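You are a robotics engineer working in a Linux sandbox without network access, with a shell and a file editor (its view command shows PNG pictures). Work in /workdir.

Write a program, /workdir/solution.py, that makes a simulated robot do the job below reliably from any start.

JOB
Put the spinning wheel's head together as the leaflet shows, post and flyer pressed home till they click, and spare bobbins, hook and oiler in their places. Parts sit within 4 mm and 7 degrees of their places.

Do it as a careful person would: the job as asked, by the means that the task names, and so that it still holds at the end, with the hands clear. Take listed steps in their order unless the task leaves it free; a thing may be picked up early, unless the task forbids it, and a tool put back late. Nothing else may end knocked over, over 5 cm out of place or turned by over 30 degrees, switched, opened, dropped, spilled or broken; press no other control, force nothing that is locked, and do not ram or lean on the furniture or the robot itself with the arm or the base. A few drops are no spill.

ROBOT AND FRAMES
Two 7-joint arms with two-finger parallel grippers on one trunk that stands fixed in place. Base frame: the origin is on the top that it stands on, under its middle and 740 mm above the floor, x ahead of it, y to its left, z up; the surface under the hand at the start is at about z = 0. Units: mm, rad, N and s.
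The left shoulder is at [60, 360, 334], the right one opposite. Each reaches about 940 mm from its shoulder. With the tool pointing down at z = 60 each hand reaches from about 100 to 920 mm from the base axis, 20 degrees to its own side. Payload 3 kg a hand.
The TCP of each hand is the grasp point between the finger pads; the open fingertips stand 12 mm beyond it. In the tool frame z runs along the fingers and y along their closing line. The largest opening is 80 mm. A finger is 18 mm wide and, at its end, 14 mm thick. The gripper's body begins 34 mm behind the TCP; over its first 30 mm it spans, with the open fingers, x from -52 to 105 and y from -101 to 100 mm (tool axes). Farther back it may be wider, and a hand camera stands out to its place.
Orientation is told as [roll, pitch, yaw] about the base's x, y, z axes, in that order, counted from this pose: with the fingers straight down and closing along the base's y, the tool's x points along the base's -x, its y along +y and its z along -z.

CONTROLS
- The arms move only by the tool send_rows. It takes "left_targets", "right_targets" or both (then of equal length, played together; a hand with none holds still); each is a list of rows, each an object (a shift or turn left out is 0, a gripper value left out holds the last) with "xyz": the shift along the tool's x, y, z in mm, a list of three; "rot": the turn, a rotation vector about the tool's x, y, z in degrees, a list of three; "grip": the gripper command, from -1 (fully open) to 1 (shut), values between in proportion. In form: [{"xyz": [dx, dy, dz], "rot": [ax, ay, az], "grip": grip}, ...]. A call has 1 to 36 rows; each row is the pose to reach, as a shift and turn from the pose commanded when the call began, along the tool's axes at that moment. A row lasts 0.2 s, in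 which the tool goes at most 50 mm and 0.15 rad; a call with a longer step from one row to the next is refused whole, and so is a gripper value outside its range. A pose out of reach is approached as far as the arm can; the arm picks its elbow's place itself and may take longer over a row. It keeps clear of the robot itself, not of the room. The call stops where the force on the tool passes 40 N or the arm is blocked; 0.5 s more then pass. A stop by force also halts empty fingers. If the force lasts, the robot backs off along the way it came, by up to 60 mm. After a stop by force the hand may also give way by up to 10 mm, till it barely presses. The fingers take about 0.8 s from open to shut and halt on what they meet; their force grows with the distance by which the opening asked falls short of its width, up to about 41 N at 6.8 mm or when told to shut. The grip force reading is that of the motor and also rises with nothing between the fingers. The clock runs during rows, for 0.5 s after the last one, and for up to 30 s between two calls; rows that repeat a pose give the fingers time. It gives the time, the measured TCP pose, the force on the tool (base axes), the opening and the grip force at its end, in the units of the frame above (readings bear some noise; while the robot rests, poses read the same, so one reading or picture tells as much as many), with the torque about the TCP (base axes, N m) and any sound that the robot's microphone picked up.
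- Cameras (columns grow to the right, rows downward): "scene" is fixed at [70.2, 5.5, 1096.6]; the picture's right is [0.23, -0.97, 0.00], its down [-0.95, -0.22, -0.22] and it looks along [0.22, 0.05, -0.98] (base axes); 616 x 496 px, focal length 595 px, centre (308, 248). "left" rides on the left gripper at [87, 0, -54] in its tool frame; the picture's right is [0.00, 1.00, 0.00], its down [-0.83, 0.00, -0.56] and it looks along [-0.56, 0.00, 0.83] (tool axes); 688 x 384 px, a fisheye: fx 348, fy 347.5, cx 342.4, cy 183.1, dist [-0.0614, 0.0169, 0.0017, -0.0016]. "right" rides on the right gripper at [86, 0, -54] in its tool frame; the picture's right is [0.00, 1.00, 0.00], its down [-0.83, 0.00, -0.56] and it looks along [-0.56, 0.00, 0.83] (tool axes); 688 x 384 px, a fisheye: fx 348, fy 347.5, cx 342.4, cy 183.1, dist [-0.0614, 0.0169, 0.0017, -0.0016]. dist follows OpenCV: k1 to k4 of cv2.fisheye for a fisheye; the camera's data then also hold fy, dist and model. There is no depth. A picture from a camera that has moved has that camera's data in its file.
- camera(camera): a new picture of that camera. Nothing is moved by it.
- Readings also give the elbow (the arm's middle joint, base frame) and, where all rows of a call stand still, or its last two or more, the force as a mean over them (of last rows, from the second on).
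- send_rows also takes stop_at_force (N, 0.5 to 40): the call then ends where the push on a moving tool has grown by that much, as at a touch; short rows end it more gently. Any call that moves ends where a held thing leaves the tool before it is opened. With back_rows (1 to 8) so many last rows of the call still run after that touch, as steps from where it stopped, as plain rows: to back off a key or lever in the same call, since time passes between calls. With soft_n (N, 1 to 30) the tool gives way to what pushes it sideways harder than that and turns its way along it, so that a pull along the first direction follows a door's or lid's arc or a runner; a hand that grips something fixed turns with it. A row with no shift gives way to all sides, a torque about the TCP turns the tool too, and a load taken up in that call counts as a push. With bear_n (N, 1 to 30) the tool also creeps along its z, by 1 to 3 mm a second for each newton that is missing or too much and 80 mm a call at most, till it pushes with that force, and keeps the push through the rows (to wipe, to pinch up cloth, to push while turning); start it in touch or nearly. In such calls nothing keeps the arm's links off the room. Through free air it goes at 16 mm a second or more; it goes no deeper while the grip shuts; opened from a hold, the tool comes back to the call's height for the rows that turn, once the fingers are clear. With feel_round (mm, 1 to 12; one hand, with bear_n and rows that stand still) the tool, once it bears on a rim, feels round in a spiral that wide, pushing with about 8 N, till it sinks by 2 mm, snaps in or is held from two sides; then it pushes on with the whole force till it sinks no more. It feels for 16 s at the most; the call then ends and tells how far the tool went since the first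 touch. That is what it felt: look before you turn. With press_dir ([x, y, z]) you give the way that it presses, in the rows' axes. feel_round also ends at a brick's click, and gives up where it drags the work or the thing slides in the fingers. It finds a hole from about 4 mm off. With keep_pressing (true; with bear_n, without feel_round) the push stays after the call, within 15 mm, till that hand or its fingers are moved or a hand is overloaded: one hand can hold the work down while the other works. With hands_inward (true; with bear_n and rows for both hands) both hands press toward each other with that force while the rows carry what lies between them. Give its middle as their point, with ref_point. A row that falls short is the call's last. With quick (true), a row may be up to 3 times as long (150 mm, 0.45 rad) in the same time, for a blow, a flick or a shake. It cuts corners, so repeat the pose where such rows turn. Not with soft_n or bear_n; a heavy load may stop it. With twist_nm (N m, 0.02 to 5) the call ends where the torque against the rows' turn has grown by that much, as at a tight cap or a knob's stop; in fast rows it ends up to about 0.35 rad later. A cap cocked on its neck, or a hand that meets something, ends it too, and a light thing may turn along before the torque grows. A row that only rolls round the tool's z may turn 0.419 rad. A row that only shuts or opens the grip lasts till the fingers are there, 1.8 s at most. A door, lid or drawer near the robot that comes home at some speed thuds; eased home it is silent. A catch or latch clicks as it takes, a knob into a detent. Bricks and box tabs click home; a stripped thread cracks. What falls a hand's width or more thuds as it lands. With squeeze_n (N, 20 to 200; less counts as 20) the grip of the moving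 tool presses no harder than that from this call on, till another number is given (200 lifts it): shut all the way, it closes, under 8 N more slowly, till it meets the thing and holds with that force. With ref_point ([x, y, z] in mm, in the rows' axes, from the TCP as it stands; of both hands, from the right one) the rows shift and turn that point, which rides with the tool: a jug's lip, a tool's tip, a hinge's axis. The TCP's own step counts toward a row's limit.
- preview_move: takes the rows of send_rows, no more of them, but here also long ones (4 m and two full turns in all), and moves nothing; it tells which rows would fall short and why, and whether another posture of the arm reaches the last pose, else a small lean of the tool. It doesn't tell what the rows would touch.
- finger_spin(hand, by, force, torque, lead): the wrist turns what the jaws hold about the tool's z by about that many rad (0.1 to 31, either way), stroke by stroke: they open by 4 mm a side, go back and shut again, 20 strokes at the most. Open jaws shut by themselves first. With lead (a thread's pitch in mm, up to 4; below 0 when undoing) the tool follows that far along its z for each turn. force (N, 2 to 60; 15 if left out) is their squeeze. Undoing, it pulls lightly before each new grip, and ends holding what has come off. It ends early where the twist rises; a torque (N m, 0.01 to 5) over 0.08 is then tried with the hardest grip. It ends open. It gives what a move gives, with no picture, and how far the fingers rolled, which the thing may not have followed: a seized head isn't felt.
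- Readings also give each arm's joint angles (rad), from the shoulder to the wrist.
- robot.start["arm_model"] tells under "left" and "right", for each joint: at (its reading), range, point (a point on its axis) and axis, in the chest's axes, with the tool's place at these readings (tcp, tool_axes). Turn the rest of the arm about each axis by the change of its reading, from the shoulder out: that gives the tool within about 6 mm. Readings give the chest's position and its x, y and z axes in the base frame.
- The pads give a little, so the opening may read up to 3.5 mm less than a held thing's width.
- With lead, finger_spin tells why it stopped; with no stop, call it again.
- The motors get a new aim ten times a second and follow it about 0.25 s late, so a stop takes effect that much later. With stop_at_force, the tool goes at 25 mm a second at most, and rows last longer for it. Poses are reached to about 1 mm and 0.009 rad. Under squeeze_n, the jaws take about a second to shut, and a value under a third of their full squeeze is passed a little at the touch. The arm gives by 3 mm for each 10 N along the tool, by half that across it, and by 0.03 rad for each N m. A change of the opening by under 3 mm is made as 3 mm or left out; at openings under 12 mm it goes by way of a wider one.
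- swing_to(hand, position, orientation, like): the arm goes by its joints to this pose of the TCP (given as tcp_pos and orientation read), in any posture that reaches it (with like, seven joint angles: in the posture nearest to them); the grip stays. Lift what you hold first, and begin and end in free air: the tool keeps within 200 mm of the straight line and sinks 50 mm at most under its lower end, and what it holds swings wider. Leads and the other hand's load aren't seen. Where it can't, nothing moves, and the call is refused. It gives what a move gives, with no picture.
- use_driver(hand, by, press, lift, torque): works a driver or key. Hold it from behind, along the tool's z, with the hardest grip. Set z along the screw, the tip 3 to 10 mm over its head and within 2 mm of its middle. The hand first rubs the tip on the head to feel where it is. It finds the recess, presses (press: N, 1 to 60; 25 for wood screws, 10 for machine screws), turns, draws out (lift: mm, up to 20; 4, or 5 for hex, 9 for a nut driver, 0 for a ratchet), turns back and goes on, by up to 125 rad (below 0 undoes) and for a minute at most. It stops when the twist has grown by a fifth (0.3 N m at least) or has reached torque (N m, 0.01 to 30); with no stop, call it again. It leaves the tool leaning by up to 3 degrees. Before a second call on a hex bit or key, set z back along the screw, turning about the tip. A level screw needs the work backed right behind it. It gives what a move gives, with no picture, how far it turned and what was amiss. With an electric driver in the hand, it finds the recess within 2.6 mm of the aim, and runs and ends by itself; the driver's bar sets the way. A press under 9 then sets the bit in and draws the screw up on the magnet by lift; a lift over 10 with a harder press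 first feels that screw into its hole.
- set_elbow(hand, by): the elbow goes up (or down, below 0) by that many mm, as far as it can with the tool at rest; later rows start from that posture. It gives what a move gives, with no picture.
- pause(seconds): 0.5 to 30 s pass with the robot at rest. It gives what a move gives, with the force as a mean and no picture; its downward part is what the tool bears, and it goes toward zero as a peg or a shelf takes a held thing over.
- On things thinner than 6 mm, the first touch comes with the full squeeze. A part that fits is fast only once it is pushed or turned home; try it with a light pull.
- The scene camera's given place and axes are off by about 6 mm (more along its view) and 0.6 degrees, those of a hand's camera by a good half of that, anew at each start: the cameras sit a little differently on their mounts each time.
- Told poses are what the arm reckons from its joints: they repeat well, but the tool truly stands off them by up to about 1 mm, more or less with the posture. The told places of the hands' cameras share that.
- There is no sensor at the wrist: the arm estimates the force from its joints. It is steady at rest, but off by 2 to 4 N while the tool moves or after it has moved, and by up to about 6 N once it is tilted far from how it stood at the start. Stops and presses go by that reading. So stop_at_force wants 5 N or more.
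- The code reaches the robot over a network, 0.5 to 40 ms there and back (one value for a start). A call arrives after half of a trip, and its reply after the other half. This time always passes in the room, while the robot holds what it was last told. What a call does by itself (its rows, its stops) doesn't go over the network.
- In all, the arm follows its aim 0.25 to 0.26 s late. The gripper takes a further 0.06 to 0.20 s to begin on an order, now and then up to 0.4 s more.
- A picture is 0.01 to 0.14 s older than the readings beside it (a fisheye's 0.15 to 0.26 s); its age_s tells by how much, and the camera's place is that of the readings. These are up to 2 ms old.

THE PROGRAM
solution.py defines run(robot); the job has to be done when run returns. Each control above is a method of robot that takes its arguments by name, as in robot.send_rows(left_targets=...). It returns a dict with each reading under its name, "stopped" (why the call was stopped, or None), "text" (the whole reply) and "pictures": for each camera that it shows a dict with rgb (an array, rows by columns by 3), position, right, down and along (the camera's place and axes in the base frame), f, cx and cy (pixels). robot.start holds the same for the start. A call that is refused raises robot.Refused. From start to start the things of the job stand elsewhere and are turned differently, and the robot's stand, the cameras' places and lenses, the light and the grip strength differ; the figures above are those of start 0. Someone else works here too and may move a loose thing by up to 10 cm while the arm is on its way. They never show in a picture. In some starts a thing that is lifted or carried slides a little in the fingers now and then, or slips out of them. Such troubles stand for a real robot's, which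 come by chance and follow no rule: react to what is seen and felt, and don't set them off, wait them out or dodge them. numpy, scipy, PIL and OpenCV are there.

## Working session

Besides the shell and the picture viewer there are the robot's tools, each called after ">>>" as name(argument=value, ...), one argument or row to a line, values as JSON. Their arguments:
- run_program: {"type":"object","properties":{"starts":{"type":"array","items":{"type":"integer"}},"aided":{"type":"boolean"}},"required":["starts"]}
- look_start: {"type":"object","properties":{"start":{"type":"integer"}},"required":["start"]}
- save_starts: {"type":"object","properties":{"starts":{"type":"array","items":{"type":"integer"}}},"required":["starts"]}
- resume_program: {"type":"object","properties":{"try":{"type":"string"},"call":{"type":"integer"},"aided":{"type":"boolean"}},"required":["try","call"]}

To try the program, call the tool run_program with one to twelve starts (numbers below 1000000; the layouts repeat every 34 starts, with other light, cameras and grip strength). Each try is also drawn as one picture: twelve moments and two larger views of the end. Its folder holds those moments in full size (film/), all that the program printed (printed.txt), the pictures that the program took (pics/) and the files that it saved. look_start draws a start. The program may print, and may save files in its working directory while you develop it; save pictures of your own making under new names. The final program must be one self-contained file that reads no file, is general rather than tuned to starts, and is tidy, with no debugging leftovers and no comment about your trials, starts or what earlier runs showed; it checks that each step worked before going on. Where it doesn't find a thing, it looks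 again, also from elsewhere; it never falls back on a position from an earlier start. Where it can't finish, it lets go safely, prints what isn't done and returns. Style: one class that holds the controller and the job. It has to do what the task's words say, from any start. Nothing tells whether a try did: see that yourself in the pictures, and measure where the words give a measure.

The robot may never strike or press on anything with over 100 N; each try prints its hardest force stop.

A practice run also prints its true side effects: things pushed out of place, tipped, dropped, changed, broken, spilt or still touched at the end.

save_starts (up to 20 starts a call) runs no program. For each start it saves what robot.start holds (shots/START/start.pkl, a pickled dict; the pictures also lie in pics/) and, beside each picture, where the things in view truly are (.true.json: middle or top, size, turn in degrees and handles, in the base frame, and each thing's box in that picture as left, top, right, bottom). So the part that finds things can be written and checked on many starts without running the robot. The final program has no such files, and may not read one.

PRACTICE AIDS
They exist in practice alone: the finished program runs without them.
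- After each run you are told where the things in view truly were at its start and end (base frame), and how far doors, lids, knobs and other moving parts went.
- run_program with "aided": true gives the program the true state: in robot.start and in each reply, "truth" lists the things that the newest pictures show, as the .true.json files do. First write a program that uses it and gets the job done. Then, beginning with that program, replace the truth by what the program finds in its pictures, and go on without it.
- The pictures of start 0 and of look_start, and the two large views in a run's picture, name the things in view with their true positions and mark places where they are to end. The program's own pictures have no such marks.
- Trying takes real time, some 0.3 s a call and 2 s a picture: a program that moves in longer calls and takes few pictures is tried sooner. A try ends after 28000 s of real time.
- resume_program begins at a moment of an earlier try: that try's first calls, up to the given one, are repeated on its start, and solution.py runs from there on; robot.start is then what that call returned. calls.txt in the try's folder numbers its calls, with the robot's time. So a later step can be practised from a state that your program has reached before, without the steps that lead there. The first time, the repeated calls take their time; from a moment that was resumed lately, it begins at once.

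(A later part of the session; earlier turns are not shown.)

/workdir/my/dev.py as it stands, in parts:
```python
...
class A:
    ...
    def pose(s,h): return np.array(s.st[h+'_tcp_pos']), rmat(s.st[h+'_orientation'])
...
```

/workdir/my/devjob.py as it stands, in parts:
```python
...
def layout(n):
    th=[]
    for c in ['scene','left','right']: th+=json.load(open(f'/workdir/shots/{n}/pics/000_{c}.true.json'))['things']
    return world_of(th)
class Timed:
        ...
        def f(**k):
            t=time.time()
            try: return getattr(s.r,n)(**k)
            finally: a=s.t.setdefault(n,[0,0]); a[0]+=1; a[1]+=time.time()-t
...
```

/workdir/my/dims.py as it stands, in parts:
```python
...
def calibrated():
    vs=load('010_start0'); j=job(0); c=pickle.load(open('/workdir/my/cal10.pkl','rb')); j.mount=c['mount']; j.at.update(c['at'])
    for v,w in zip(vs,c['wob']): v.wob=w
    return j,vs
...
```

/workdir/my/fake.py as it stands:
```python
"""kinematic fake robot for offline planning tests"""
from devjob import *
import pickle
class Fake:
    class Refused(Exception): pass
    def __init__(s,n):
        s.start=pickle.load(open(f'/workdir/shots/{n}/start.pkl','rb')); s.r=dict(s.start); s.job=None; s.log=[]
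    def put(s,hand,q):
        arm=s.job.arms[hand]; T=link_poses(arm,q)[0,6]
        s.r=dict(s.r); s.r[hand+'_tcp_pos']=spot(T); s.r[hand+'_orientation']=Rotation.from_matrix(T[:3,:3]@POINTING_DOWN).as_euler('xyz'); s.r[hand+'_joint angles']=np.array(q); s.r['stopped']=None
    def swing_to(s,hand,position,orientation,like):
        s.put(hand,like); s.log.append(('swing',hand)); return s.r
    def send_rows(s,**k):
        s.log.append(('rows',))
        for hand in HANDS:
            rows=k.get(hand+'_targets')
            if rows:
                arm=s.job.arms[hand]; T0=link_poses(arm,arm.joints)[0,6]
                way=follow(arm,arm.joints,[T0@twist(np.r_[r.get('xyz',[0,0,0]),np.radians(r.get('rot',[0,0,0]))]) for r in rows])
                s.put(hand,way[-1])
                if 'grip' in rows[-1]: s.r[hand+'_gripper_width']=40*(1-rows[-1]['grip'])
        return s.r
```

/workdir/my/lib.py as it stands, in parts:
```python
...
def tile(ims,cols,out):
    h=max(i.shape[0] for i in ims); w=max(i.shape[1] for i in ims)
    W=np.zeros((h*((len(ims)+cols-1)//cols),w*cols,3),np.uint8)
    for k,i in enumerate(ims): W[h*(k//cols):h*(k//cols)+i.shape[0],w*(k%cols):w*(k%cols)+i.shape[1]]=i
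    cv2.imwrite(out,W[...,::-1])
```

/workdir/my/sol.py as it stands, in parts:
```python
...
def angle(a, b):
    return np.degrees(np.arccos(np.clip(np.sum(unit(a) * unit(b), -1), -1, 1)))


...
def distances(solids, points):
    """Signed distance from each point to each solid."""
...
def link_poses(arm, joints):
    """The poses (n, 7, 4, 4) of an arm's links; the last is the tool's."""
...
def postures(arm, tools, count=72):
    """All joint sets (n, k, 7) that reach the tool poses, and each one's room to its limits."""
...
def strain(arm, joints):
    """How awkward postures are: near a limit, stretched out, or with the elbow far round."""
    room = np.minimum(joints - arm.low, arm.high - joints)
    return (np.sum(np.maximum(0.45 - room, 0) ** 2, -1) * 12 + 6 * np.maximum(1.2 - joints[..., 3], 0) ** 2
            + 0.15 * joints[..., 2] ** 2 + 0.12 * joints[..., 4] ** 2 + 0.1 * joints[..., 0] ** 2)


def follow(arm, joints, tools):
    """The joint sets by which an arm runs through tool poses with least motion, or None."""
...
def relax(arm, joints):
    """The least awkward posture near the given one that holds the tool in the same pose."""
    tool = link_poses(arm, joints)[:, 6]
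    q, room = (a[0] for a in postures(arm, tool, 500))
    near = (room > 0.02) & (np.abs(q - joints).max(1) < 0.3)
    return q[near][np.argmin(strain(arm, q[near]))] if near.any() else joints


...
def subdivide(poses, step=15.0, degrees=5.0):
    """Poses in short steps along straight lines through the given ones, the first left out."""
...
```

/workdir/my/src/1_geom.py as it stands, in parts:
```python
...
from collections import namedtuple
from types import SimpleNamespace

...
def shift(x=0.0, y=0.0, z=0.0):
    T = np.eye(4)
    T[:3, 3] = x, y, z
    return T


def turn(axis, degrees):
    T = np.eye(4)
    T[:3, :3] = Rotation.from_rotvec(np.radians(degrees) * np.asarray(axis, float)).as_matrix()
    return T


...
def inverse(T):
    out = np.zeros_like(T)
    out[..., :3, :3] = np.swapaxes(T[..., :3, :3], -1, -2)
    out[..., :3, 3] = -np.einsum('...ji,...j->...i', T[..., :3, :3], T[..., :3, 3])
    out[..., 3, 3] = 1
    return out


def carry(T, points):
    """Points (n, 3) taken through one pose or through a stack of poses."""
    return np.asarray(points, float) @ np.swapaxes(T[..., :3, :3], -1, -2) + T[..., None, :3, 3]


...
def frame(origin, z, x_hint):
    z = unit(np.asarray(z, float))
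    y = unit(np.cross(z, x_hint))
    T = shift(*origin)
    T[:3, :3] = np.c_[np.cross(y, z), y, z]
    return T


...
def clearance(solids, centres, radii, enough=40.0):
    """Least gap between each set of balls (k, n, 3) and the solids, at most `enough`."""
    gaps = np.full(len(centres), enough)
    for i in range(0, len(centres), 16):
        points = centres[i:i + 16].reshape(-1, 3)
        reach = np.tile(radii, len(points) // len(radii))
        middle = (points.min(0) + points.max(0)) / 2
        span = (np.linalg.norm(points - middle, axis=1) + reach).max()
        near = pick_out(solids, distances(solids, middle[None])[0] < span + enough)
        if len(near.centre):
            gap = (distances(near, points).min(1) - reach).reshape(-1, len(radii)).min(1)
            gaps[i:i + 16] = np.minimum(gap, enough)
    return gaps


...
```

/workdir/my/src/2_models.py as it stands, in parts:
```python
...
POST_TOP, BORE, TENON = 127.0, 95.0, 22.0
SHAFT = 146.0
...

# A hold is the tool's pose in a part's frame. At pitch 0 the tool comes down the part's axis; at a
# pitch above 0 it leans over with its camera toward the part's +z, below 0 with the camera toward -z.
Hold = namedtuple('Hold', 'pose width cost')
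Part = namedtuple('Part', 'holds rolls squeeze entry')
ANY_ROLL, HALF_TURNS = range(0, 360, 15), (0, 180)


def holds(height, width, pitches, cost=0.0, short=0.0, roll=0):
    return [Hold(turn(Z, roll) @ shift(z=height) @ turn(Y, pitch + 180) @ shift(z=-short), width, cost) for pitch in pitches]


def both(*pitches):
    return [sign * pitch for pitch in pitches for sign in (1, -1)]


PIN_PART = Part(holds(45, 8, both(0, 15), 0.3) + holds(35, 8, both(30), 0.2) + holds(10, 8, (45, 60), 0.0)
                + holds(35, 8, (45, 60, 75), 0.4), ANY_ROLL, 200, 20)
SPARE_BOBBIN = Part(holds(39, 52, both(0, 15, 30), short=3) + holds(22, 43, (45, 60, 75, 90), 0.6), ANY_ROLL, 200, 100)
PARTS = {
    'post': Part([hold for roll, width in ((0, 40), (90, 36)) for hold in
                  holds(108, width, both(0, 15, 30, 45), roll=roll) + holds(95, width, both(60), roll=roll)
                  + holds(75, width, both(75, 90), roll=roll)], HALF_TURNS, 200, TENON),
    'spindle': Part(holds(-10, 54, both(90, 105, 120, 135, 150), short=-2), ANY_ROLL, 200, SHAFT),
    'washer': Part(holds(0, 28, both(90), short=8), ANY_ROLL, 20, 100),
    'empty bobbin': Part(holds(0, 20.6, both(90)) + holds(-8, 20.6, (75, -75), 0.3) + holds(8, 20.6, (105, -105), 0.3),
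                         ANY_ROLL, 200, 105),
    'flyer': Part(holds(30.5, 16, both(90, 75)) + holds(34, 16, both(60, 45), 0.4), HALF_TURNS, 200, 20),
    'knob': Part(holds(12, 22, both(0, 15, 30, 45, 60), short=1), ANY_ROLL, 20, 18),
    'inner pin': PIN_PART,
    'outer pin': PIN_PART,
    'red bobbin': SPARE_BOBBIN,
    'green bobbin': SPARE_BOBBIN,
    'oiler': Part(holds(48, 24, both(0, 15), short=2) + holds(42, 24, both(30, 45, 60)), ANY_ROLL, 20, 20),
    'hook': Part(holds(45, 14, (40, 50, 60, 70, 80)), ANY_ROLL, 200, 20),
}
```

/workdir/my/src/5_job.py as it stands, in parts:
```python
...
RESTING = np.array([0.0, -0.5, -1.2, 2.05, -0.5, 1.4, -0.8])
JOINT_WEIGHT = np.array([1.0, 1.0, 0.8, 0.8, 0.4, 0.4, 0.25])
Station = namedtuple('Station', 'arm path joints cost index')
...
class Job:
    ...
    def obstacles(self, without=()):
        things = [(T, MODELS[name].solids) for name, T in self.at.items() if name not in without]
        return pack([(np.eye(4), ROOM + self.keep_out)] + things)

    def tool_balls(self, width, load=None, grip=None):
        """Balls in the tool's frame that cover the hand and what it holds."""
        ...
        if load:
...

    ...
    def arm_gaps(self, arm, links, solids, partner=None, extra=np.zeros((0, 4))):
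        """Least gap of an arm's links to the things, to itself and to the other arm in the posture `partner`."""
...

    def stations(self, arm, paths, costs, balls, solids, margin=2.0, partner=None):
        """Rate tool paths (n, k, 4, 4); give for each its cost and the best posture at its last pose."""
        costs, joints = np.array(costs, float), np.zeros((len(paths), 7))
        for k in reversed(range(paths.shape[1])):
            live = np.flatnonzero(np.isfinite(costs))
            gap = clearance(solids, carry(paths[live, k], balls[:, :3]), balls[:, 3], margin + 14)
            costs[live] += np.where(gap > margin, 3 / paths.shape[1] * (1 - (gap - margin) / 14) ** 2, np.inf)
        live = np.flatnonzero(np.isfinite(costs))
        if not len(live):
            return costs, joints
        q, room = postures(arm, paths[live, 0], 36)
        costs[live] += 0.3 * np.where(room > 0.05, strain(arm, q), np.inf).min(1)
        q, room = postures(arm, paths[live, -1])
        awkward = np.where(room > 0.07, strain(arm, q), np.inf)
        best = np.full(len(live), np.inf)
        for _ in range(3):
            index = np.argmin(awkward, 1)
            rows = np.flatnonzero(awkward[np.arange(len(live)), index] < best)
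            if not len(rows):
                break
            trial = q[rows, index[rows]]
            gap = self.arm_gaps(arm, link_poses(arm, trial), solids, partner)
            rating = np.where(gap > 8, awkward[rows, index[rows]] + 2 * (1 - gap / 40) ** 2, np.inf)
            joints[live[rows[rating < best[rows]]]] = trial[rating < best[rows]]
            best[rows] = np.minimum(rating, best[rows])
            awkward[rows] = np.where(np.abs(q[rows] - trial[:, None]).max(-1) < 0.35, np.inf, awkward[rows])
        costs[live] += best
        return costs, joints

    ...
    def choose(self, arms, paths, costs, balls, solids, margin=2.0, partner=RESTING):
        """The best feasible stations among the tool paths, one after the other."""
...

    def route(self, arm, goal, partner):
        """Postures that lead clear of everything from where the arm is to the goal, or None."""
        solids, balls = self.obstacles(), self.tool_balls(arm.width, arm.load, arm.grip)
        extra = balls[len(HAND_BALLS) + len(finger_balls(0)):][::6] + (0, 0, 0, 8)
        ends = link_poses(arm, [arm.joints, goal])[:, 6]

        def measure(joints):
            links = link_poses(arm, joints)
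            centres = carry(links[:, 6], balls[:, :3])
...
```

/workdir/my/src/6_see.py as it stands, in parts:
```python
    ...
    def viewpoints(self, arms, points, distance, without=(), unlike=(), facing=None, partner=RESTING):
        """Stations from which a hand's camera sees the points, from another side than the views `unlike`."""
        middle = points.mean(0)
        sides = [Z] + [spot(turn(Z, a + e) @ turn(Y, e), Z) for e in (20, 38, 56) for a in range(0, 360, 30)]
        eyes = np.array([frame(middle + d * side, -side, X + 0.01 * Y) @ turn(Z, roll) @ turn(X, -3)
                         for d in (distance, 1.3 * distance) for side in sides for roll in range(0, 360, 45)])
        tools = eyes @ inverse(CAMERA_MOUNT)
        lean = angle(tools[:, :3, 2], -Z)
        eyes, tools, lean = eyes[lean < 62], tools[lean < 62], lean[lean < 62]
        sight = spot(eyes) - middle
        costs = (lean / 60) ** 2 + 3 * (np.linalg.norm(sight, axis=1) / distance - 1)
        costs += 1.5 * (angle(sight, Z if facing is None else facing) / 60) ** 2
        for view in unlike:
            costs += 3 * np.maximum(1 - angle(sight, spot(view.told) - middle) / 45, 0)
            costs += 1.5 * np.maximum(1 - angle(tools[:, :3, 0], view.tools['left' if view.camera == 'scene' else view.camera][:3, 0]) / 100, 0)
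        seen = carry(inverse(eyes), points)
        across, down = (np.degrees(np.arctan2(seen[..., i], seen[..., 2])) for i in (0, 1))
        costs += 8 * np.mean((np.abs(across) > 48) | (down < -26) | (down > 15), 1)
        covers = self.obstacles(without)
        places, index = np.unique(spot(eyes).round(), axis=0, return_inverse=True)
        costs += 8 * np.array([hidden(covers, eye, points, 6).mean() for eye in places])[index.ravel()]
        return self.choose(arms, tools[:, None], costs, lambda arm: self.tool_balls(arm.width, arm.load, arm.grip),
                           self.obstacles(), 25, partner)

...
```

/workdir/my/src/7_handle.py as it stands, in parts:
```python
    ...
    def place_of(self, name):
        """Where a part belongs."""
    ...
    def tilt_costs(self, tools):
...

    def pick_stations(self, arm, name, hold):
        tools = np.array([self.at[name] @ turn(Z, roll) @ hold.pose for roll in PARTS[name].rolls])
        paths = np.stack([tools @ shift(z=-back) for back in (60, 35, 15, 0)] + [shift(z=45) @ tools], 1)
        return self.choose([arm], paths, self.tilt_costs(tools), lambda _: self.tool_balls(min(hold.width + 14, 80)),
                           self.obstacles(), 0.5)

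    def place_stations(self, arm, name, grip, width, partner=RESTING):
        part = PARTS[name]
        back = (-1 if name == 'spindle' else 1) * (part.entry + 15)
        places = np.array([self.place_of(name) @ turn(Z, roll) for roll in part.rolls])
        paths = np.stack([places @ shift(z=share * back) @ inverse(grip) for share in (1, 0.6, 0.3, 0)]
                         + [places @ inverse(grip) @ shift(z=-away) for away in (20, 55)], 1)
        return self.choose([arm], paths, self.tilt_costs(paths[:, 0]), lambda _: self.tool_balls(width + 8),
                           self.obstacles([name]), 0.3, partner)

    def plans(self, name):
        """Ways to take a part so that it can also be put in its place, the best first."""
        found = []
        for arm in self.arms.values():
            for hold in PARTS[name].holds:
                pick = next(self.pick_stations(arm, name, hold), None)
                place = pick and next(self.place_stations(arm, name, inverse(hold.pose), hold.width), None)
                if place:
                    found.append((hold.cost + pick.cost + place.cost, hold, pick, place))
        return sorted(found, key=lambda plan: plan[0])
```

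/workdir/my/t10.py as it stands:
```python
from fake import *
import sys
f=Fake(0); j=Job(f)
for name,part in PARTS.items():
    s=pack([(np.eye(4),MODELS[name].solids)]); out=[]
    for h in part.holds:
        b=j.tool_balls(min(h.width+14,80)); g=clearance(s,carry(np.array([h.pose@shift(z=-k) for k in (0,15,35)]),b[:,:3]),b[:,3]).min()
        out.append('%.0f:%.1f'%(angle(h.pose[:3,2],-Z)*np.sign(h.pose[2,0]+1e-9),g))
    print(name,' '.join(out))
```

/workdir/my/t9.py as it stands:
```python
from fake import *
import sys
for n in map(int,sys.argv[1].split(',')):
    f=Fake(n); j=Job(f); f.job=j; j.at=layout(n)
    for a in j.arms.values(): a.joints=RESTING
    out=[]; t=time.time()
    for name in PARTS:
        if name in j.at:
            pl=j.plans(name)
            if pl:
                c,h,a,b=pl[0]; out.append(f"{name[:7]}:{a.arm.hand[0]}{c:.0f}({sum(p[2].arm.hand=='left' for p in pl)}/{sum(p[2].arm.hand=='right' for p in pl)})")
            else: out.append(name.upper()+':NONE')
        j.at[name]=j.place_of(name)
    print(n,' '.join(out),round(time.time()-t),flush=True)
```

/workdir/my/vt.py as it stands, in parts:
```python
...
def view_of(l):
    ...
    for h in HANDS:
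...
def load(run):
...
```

```bash
cd /workdir/my; python3 - <<'E'
p='src/1_geom.py'; s=open(p).read()
s=s.replace("gaps = np.full(len(centres), enough)","gaps = np.full(len(centres), float(enough))")
open(p,'w').write(s)
p='src/2_models.py'; s=open(p).read()
s=s[:s.index("# A hold is the tool's pose")]+'''# A hold is the tool's pose in a part's frame. At pitch 0 the tool comes down the part's axis; at a
# pitch above 0 it leans over with its camera toward the part's +z, below 0 with the camera toward -z.
# With the fingers in the way, the part has to be let go `early` mm before it is home.
Hold = namedtuple('Hold', 'pose width cost early')
Part = namedtuple('Part', 'holds rolls squeeze entry')
ANY_ROLL, HALF_TURNS = range(0, 360, 15), (0, 180)


def holds(height, width, pitches, cost=0.0, short=0.0, rolls=(0,), early=0.0):
    return [Hold(turn(Z, roll) @ shift(z=height) @ turn(Y, pitch + 180) @ shift(z=-short), width, cost + abs(roll % 90) / 900, early)
            for pitch in pitches for roll in rolls]


def both(*pitches):
    return [sign * pitch for pitch in pitches for sign in (1, -1)]


PIN_PART = Part(holds(48, 8, (0, 15, -15), 0.3) + holds(40, 8, both(30), 0.2) + holds(10, 8, (45, 60), 0.0)
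                + holds(40, 8, (45, 60, 75), 0.4), ANY_ROLL, 200, 20)
SPARE_BOBBIN = Part(holds(39, 52, (0, 15, -15, 30, -30), short=3) + holds(22, 43, (45, 60, 75, 90), 0.6), ANY_ROLL, 200, 100)
PARTS = {
    'post': Part([hold for roll, width in ((0, 40), (90, 36)) for hold in
                  holds(110, width, [0] + both(15, 30, 45), rolls=[roll]) + holds(110, width, both(60, 70), rolls=[roll])
                  + holds(85, width, both(70, 80, 90), rolls=[roll])], HALF_TURNS, 200, TENON),
    'spindle': Part(holds(-10, 54, both(105, 120), short=-2)
                    + holds(45, 8, both(60, 75, 90, 105, 120), 0.5, early=64)
                    + holds(75, 8, both(75, 90, 105), 0.9, early=94), ANY_ROLL, 200, SHAFT),
    'washer': Part(holds(5, 28, both(90), short=8, early=2.5) + holds(4, 28, both(75), short=10, early=5), ANY_ROLL, 20, 100),
    'empty bobbin': Part(holds(0, 20.6, both(90)) + holds(-8, 20.6, both(75), 0.3) + holds(8, 20.6, both(105), 0.3),
                         ANY_ROLL, 200, 105),
    'flyer': Part(holds(31.5, 16, both(90, 80), rolls=(0, 15, -15)) + holds(34, 16, both(100, 110), 0.2, rolls=(0, 15, -15))
                  + holds(35, 16, both(65, 45), 0.4), HALF_TURNS, 200, 20),
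    'knob': Part(holds(16, 22, (0, 15, -15)) + holds(17, 22, both(30, 45, 60)), ANY_ROLL, 20, 18),
    'inner pin': PIN_PART,
    'outer pin': PIN_PART,
    'red bobbin': SPARE_BOBBIN,
    'green bobbin': SPARE_BOBBIN,
    'oiler': Part(holds(50, 24, (0, 15, -15)) + holds(47, 24, both(30)) + holds(42, 24, both(45, 60), 0.1), ANY_ROLL, 20, 20),
    'hook': Part(holds(46, 14, (40, 50, 60, 70, 80)) + holds(85, 1.6, (0, 15, -15, 30, -30), 3.0), ANY_ROLL, 200, 20),
}
'''
open(p,'w').write(s)
p='src/5_job.py'; s=open(p).read()
a=s.index("    def stations(self"); b=s.index("    def route(self")
s=s[:a]+'''    def stations(self, arm, paths, costs, balls, solids, margin=2.0, partner=RESTING):
        """The clear and reachable ones among tool paths (n, k, 4, 4), each with a posture to begin in, the best first."""
        costs = np.array(costs, float)
        for k in reversed(range(paths.shape[1])):
            live = np.flatnonzero(np.isfinite(costs))
            gap = clearance(solids, carry(paths[live, k], balls[:, :3]), balls[:, 3], margin + 10)
            costs[live] += np.where(gap > margin, 3 / paths.shape[1] * (1 - (gap - margin) / 10) ** 2, np.inf)
        for k in {0, paths.shape[1] - 1}:
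            live = np.flatnonzero(np.isfinite(costs))
            q, room = postures(arm, paths[live, k], 36)
            costs[live] += 0.15 * np.where(room > 0.04, strain(arm, q), np.inf).min(1)
        live, middle, rated = np.flatnonzero(np.isfinite(costs)), (2 * paths.shape[1]) // 3, []
        q, room = postures(arm, paths[live, middle])
        awkward = np.where(room > 0.06, strain(arm, q), np.inf)
        for _ in range(4 if len(paths) > 100 else 8):
            rows = np.flatnonzero(np.isfinite(awkward).any(1))
            if not len(rows):
                break
            index = np.argmin(awkward[rows], 1)
            trial = q[rows, index]
            gap = self.arm_gaps(arm, link_poses(arm, trial), solids, partner)
            rating = (costs[live[rows]] + awkward[rows, index] + 2 * (1 - gap / 40) ** 2
                      + 0.2 * np.linalg.norm((trial - arm.joints) * JOINT_WEIGHT, axis=1))
            rated += [(rating[i], live[rows[i]], trial[i]) for i in np.flatnonzero(gap > 7)]
            awkward[rows] = np.where(np.abs(q[rows] - trial[:, None]).max(-1) < 0.3, np.inf, awkward[rows])
        done = set()
        for cost, i, joints in sorted(rated, key=lambda r: r[0])[:30]:
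            joints = None if i in done else self.lead_in(arm, paths[i], middle, joints, solids, partner)
            if joints is not None:
                done.add(i)
                yield Station(arm, paths[i], joints, cost, i)

    def lead_in(self, arm, path, middle, joints, solids, partner):
        """The posture at a path's first pose from which the arm runs clear along it, by way of the given posture."""
        for q in (relax(arm, joints), joints):
            ways = [follow(arm, q, [part[0]] + subdivide(part, 25)) for part in (path[middle:], path[middle::-1])]
            if all(way is not None for way in ways):
                way = np.vstack(ways)
                if np.minimum(way - arm.low, arm.high - way).min() > 0.04:
                    if self.arm_gaps(arm, link_poses(arm, way), solids, partner).min() > 5:
                        return way[-1]
        return None

'''+s[b:]
open(p,'w').write(s)
p='src/6_see.py'; s=open(p).read()
s=s.replace("""        return self.choose(arms, tools[:, None], costs, lambda arm: self.tool_balls(arm.width, arm.load, arm.grip),
                           self.obstacles(), 25, partner)""","""        return merge(*(self.stations(arm, tools[:, None], costs, self.tool_balls(arm.width, arm.load, arm.grip),
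                                     self.obstacles(), 25, partner) for arm in arms), key=lambda station: station.cost)""")
open(p,'w').write(s)
p='src/1_geom.py'; s=open(p).read()
s=s.replace("from types import","from heapq import merge\nfrom types import")
open(p,'w').write(s)
p='src/7_handle.py'; s=open(p).read()
a=s.index("    def pick_stations")
s=s[:a]+'''    def pick_stations(self, arm, name, hold):
        tools = np.array([self.at[name] @ turn(Z, roll) @ hold.pose for roll in PARTS[name].rolls])
        paths = np.stack([tools @ shift(z=-back) for back in (55, 35, 15, 0)] + [shift(z=40) @ tools], 1)
        return self.stations(arm, paths, self.tilt_costs(tools), self.tool_balls(min(hold.width + 14, 80)), self.obstacles(), 0.3)

    def place_stations(self, arm, name, hold, grip, partner=RESTING):
        part = PARTS[name]
        back = np.linspace(part.entry + 15, hold.early, 5) * (-1 if name == 'spindle' else 1)
        places = np.array([self.place_of(name) @ turn(Z, roll) for roll in part.rolls])
        paths = np.stack([places @ shift(z=z) @ inverse(grip) for z in back]
                         + [places @ shift(z=back[-1]) @ inverse(grip) @ shift(z=-away) for away in (20, 50)], 1)
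        return self.stations(arm, paths, self.tilt_costs(paths[:, 0]), self.tool_balls(hold.width + 8),
                             self.obstacles([name]), 0.3, partner)

    def plans(self, name):
        """Ways to take a part so that it can also be put in its place, the best first."""
        found = []
        for arm in self.arms.values():
            for hold in PARTS[name].holds:
                pick = next(self.pick_stations(arm, name, hold), None)
                place = pick and next(self.place_stations(arm, name, hold, inverse(hold.pose)), None)
                if place:
                    found.append((hold.cost + pick.cost + place.cost, hold, pick, place))
        return sorted(found, key=lambda plan: plan[0])
'''
open(p,'w').write(s)
E
./build.sh; python3 t10.py
export OMP_NUM_THREADS=1 OPENBLAS_NUM_THREADS=1; (python3 t9.py $(seq -s, 0 2 33) > o1.txt & python3 t9.py $(seq -s, 1 2 33) > o2.txt; wait); cat o1.txt o2.txt | sort -n | sed 's/inner p.*oiler/oiler/I'
```

```text
post 0:7.2 15:7.2 -15:7.2 30:7.2 -30:7.2 45:7.2 -45:7.2 60:7.2 -60:7.2 70:7.2 -70:7.2 70:7.2 -70:7.2 80:7.2 -80:7.2 90:7.2 -90:7.2 0:7.2 15:7.2 -15:7.2 30:7.2 -30:7.2 45:6.9 -45:6.9 60:7.2 -60:7.2 70:7.2 -70:7.2 70:6.5 -70:6.5 80:7.2 -80:7.2 90:7.2 -90:7.2
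spindle 105:4.9 -105:4.9 120:5.9 -120:5.9 60:-6.9 -60:7.6 75:7.6 -75:7.6 90:7.7 -90:7.7 105:3.7 -105:7.6 120:-7.0 -120:5.1 75:7.6 -75:7.6 90:7.7 -90:7.7 105:7.6 -105:-1.5
washer 90:7.2 -90:7.2 75:7.3 -75:7.3
empty bobbin 90:7.3 -90:7.3 75:7.2 -75:6.2 105:6.2 -105:7.2
flyer 90:2.3 90:1.5 90:1.5 -90:2.3 -90:1.5 -90:1.5 80:0.8 80:0.8 80:0.8 -80:0.8 -80:0.8 -80:0.8 100:2.8 100:1.0 100:1.0 -100:2.8 -100:1.0 -100:1.0 110:1.0 110:-1.9 110:-1.9 -110:1.0 -110:-1.9 -110:-1.9 65:2.6 -65:2.6 45:1.3 -45:1.3
knob 0:7.2 15:7.2 -15:7.2 30:7.2 -30:7.2 45:7.2 -45:7.2 60:7.2 -60:7.2
inner pin 0:7.2 15:7.2 -15:7.2 30:7.2 -30:7.2 45:7.2 60:7.2 45:7.2 60:7.2 75:7.2
outer pin 0:7.2 15:7.2 -15:7.2 30:7.2 -30:7.2 45:7.2 60:7.2 45:7.2 60:7.2 75:7.2
red bobbin 0:7.5 15:7.5 -15:7.5 30:7.5 -30:7.5 45:0.6 60:1.0 75:4.0 90:6.3
green bobbin 0:7.5 15:7.5 -15:7.5 30:7.5 -30:7.5 45:0.6 60:1.0 75:4.0 90:6.3
oiler 0:3.0 15:3.4 -15:3.4 30:3.7 -30:3.7 45:7.2 -45:7.2 60:7.2 -60:7.2
hook 40:7.2 50:7.2 60:7.2 70:7.2 80:7.2 0:7.2 15:7.2 -15:7.2 30:7.2 -30:7.2
0 post:l2(6/0) spindle:r2(7/9) washer:l2(2/2) empty b:l1(5/5) FLYER:NONE knob:r1(4/5) oiler:l1(8/6) hook:l3(7/6) 18
1 post:r4(1/1) spindle:r3(9/9) washer:l3(2/2) empty b:r4(1/5) FLYER:NONE knob:r3(3/5) oiler:NONE hook:l5(5/5) 13
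2 POST:NONE spindle:r2(8/6) washer:l2(2/2) EMPTY BOBBIN:NONE FLYER:NONE knob:r1(4/5) oiler:r1(4/4) hook:l4(5/2) 13
3 post:l3(2/4) spindle:r2(7/7) washer:l2(2/2) empty b:l1(5/5) FLYER:NONE knob:l1(7/7) oiler:l1(8/3) hook:r4(4/5) 15
4 post:l3(4/0) spindle:l2(9/0) WASHER:NONE empty b:l3(5/2) FLYER:NONE knob:l2(6/0) oiler:l1(8/0) hook:l3(8/0) 10
5 post:l3(5/6) spindle:r2(4/4) washer:l3(2/2) empty b:r3(0/5) FLYER:NONE knob:r1(6/5) oiler:l1(8/8) hook:r4(5/6) 14
6 post:l3(7/0) spindle:l2(9/0) washer:l4(2/0) empty b:l2(5/0) FLYER:NONE knob:l1(7/0) oiler:l2(8/0) hook:l7(5/0) 9
7 POST:NONE spindle:r2(9/9) washer:r5(0/2) empty b:l2(3/5) FLYER:NONE knob:l1(7/3) oiler:r1(8/8) hook:r4(5/5) 16
8 post:l3(8/0) spindle:l4(10/0) washer:l4(1/1) empty b:l2(5/4) FLYER:NONE oiler:l2(8/0) hook:l3(8/0) 10
9 post:l1(23/14) spindle:r3(4/10) washer:l4(2/2) empty b:r3(0/5) FLYER:NONE knob:l1(7/4) oiler:l1(8/8) hook:r3(5/6) 13
10 post:l3(2/2) spindle:r2(9/9) washer:l3(2/2) empty b:l2(5/5) FLYER:NONE knob:l1(7/0) oiler:l1(8/5) hook:l3(5/6) 13
11 post:l2(7/0) spindle:l4(10/1) washer:l3(1/1) empty b:l1(3/5) FLYER:NONE knob:l4(4/1) oiler:r2(7/4) hook:l7(2/0) 10
12 post:l3(3/0) spindle:l4(10/0) washer:r3(2/2) empty b:l2(5/4) FLYER:NONE knob:l4(3/0) oiler:l2(8/0) hook:l5(5/0) 9
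13 POST:NONE spindle:r3(9/9) washer:l3(2/2) empty b:r4(1/5) FLYER:NONE knob:l1(5/5) oiler:l1(8/8) hook:r4(5/5) 14
14 post:r3(2/2) spindle:r3(5/6) washer:l2(2/2) empty b:l1(3/5) FLYER:NONE knob:l2(7/4) oiler:l2(8/5) hook:r3(7/6) 14
15 POST:NONE spindle:l4(4/0) washer:l3(2/2) empty b:l2(5/5) FLYER:NONE knob:r1(5/5) oiler:l1(8/0) hook:l3(8/0) 9
16 post:l2(7/0) spindle:r2(7/9) washer:r6(0/1) empty b:r3(1/5) FLYER:NONE knob:r1(6/6) oiler:l2(8/4) hook:l5(5/5) 11
17 post:r8(0/1) spindle:r3(9/9) WASHER:NONE empty b:r6(0/3) FLYER:NONE knob:l1(7/7) oiler:l1(8/8) hook:l3(6/6) 11
18 POST:NONE spindle:l4(10/0) washer:r3(2/2) empty b:l2(5/4) FLYER:NONE oiler:l2(8/0) hook:l5(4/0) 8
19 post:l5(1/0) spindle:l3(8/0) WASHER:NONE empty b:l2(4/4) FLYER:NONE KNOB:NONE oiler:l2(7/3) hook:l4(5/0) 8
20 post:l3(7/7) spindle:l3(10/0) washer:r2(2/2) empty b:r1(5/4) FLYER:NONE knob:l2(4/0) oiler:l1(8/0) hook:l4(5/0) 9
21 post:l6(1/0) spindle:r3(3/2) washer:l3(2/2) empty b:l2(3/3) FLYER:NONE knob:r1(5/5) oiler:l5(6/0) hook:r5(3/2) 14
22 post:r7(0/1) spindle:r2(7/8) washer:l4(2/2) empty b:r3(0/4) FLYER:NONE knob:l1(7/7) oiler:r4(4/6) hook:l5(3/3) 14
23 post:r3(5/5) spindle:r2(3/5) washer:l2(2/2) EMPTY BOBBIN:NONE FLYER:NONE knob:r1(7/7) oiler:l1(7/8) hook:r4(5/6) 12
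24 POST:NONE spindle:r2(9/9) washer:l2(2/2) empty b:l1(5/5) FLYER:NONE knob:l1(7/4) oiler:r2(5/6) hook:l3(7/6) 13
25 post:r2(7/6) spindle:l4(3/3) washer:l3(2/2) empty b:l2(2/5) FLYER:NONE knob:l3(6/3) oiler:r3(4/4) hook:r5(5/5) 12
26 POST:NONE spindle:l2(7/0) WASHER:NONE empty b:l3(4/0) FLYER:NONE knob:l1(7/0) oiler:l1(6/0) hook:l3(7/0) 8
27 POST:NONE spindle:l4(4/2) washer:l2(2/2) empty b:l1(2/5) FLYER:NONE knob:l1(6/4) oiler:l2(3/3) hook:r5(5/5) 11
28 POST:NONE spindle:l5(8/0) washer:r2(2/2) empty b:r2(5/4) FLYER:NONE knob:l2(6/0) oiler:l4(2/0) hook:l5(7/0) 11
29 post:l4(1/1) spindle:r4(4/4) washer:l3(2/2) empty b:l2(3/5) FLYER:NONE knob:l1(7/2) oiler:r4(2/4) hook:l5(5/5) 13
30 post:l2(3/0) spindle:r4(2/4) WASHER:NONE empty b:r4(0/5) FLYER:NONE knob:l2(7/6) oiler:l1(6/7) hook:l5(5/5) 15
31 post:l2(8/0) spindle:r3(3/2) washer:r3(2/2) empty b:l2(5/4) FLYER:NONE knob:l2(7/0) oiler:NONE hook:l9(3/0) 12
32 post:l2(5/0) spindle:r2(7/9) WASHER:NONE EMPTY BOBBIN:NONE FLYER:NONE knob:l1(7/2) inner p:l1(10/7) outer p:l1(10/9) red bob:l1(8/8) green b:l1(9/9) hook:l3(8/6) 13
33 post:l3(8/0) spindle:r3(5/6) washer:l3(2/2) empty b:l1(5/5) FLYER:NONE KNOB:NONE oiler:r1(8/8) hook:r3(6/5) 15
```

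```bash
cd /workdir/my; cat > t11.py <<'E'
from fake import *
import sys
n=int(sys.argv[1]); f=Fake(n); j=Job(f); f.job=j; j.at=layout(n)
name=sys.argv[2]
for nm in PARTS:
    if nm==name: break
    j.at[nm]=j.place_of(nm)
names=['room']*len(ROOM)+[k for k in j.at for s in MODELS[k].solids]
S=j.obstacles()
for h in PARTS[name].holds:
    b=j.tool_balls(min(h.width+14,80)); best=None
    for roll in PARTS[name].rolls:
        T=j.at[name]@turn(Z,roll)@h.pose
        if T[2,2]>0.1: continue
        d=distances(S,carry(T,b[:,:3]))-b[:,3:4]; i,k=np.unravel_index(d.argmin(),d.shape)
        if best is None or d.min()>best[0]: best=(d.min(),b[i],names[k],T[:3,2])
    if best: print('%4.0f'%(angle(h.pose[:3,2],-Z)*np.sign(h.pose[2,0]+1e-9)),'%.1f'%best[0],*best[1:])
E
python3 t11.py 0 flyer; python3 diag.py 0 flyer 2>&1 | tail -3
```

```text
  90 -0.8 [ 94.   0. -65.  21.] red bobbin [-0. -0. -1.]
  90 -7.2 [ 94.   0. -65.  21.] red bobbin [ 0.26  0.01 -0.97]
  90 -0.4 [ -6.2 -26.    9.    3. ] bobbin board [-0.26 -0.01 -0.97]
 -90 -12.6 [-40.   0. -60.  16.] red bobbin [ 0. -0. -1.]
 -90 -19.6 [-49. -10. -48.   5.] red bobbin [ 0.26  0.01 -0.97]
 -90 -3.6 [-40.   0. -60.  16.] green bobbin [-0.26 -0.01 -0.97]
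  80 -2.5 [  0.  20. -88.  27.] red bobbin [-0.01  0.17 -0.98]
  80 -7.3 [ 70.   0. -79.  10.] red bobbin [ 0.25  0.19 -0.95]
  80 -10.0 [  0. -40. -88.  27.] green bobbin [-0.26  0.16 -0.95]
 -80 -12.1 [-40.   0. -60.  16.] red bobbin [-0.01  0.17 -0.98]
 -80 -24.9 [-40.   0. -60.  16.] red bobbin [ 0.25  0.19 -0.95]
 -80 -10.0 [  0.  40. -88.  27.] green bobbin [-0.26  0.16 -0.95]
 100 -3.1 [ 94.   0. -65.  21.] red bobbin [ 0.01 -0.17 -0.98]
 100 -10.0 [ 94.   0. -65.  21.] red bobbin [ 0.26 -0.16 -0.95]
 100 -2.4 [ 94.   0. -65.  21.] green bobbin [-0.25 -0.19 -0.95]
-100 -7.4 [-40.   0. -60.  16.] red bobbin [ 0.01 -0.17 -0.98]
-100 -16.7 [-40.   0. -60.  16.] red bobbin [ 0.26 -0.16 -0.95]
-100 -3.4 [-49.  10. -62.   5.] green bobbin [-0.25 -0.19 -0.95]
 110 1.0 [ -5.  -29.  -11.    4.5] flyer [ 0.02 -0.34 -0.94]
 110 -1.9 [-6.2 26.   9.   3. ] bobbin board [ 0.26 -0.33 -0.91]
 110 -1.9 [ -6.2 -26.    9.    3. ] bobbin board [-0.22 -0.35 -0.91]
-110 -3.3 [-49. -10. -48.   5.] red bobbin [ 0.02 -0.34 -0.94]
-110 -5.3 [-40.   0. -60.  16.] red bobbin [ 0.26 -0.33 -0.91]
-110 -1.9 [ 6.2 26.   9.   3. ] bobbin board [-0.22 -0.35 -0.91]
  65 -14.5 [  0.  20. -55.  22.] red bobbin [-0.02  0.42 -0.91]
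 -65 -14.5 [  0. -20. -55.  22.] red bobbin [-0.02  0.42 -0.91]
  45 -29.7 [  0.  20. -55.  22.] red bobbin [-0.04  0.71 -0.71]
 -45 -29.7 [  0. -20. -55.  22.] red bobbin [-0.04  0.71 -0.71]
    return self.stations(arm, paths, self.tilt_costs(tools), self.tool_balls(min(hold.width + 14, 80)), self.obstacles(), 0.3)
           ~~~~~~~~~~~~~^^^^^^^^^^^^^^^^^^^^^^^^^^^^^^^^^^^^^^^^^^^^^^^^^^^^^^^^^^^^^^^^^^^^^^^^^^^^^^^^^^^^^^^^^^^^^^^^^^^^^^
TypeError: stations() missing 1 required positional argument: 'partner'
```

```bash
cd /workdir/my; cat > t12.py <<'E'
from dims import *
L=pickle.load(open('/workdir/runs/006_start0/log.pkl','rb'))
j,_=calibrated()
print(len(L),[l['hand'] for l in L])
ims=[]
for l in L:
    if 'pic' not in l: continue
    v=view_of(l); ims.append(cv2.resize(v.rgb,None,fx=.5,fy=.5))
tile(ims,4,'v.png')
E
python3 t12.py
```

```text
20 ['right', 'right', 'right', 'left', 'left', 'right', 'right', 'right', 'right', 'left', 'left', 'left', 'left', 'left', 'left', 'left', 'left', 'left', 'left', 'left']
```

View /workdir/my/v.png

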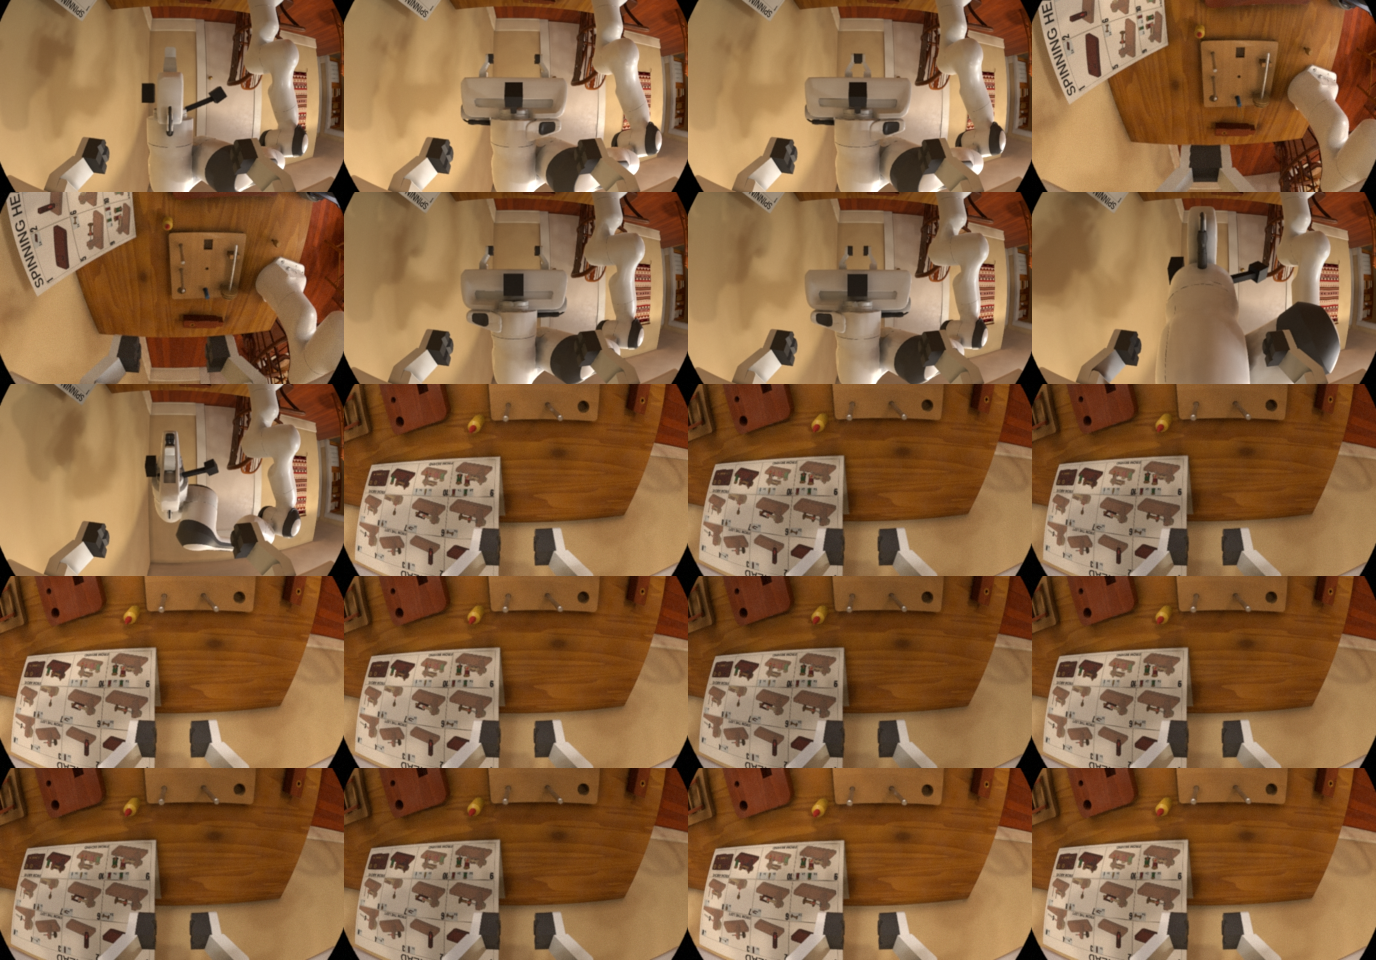

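```bash
cd /workdir; ls; ls my my/src; wc -l my/src/*.py my/*.py
```

```text
my
pics
runs
shots
solution.py
start0
my:
__pycache__
build.sh
cal0.npy
cal0.py
cal10.pkl
dev.py
devjob.py
diag.py
dims.py
fake.py
kin.py
leaf.png
lib.py
m0.png
m1.png
m2.png
m3.png
m4.png
m5.png
meas.py
mont.py
o1.txt
o2.txt
o_emptybobbin.png
o_flyer.png
o_greenbobbin.png
o_hook.png
o_innerpin.png
o_knob.png
o_oiler.png
o_post.png
o_redbobbin.png
o_spindle.png
o_washer.png
show.py
sol.py
src
st.py
t.py
t1.py
t10.py
t11.py
t12.py
t2.py
t3.py
t4.py
t5.py
t6.py
t7.py
t8.py
t9.py
tab.py
tab2.py
v.png
vt.py
w0.pkl

my/src:
1_geom.py
2_models.py
3_vision.py
4_arm.py
5_job.py
6_see.py
7_handle.py
   181 my/src/1_geom.py
    95 my/src/2_models.py
   153 my/src/3_vision.py
   165 my/src/4_arm.py
   247 my/src/5_job.py
   129 my/src/6_see.py
    41 my/src/7_handle.py
    36 my/cal0.py
    32 my/dev.py
    53 my/devjob.py
    22 my/diag.py
    54 my/dims.py
    22 my/fake.py
    16 my/kin.py
    53 my/lib.py
    10 my/meas.py
    11 my/mont.py
    15 my/show.py
  1023 my/sol.py
     4 my/st.py
     9 my/t.py
    12 my/t1.py
     9 my/t10.py
    17 my/t11.py
     9 my/t12.py
     6 my/t2.py
    11 my/t3.py
     5 my/t4.py
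    19 my/t5.py
    11 my/t6.py
    30 my/t7.py
    20 my/t8.py
    14 my/t9.py
    11 my/tab.py
    13 my/tab2.py
    47 my/vt.py
  2605 total
```

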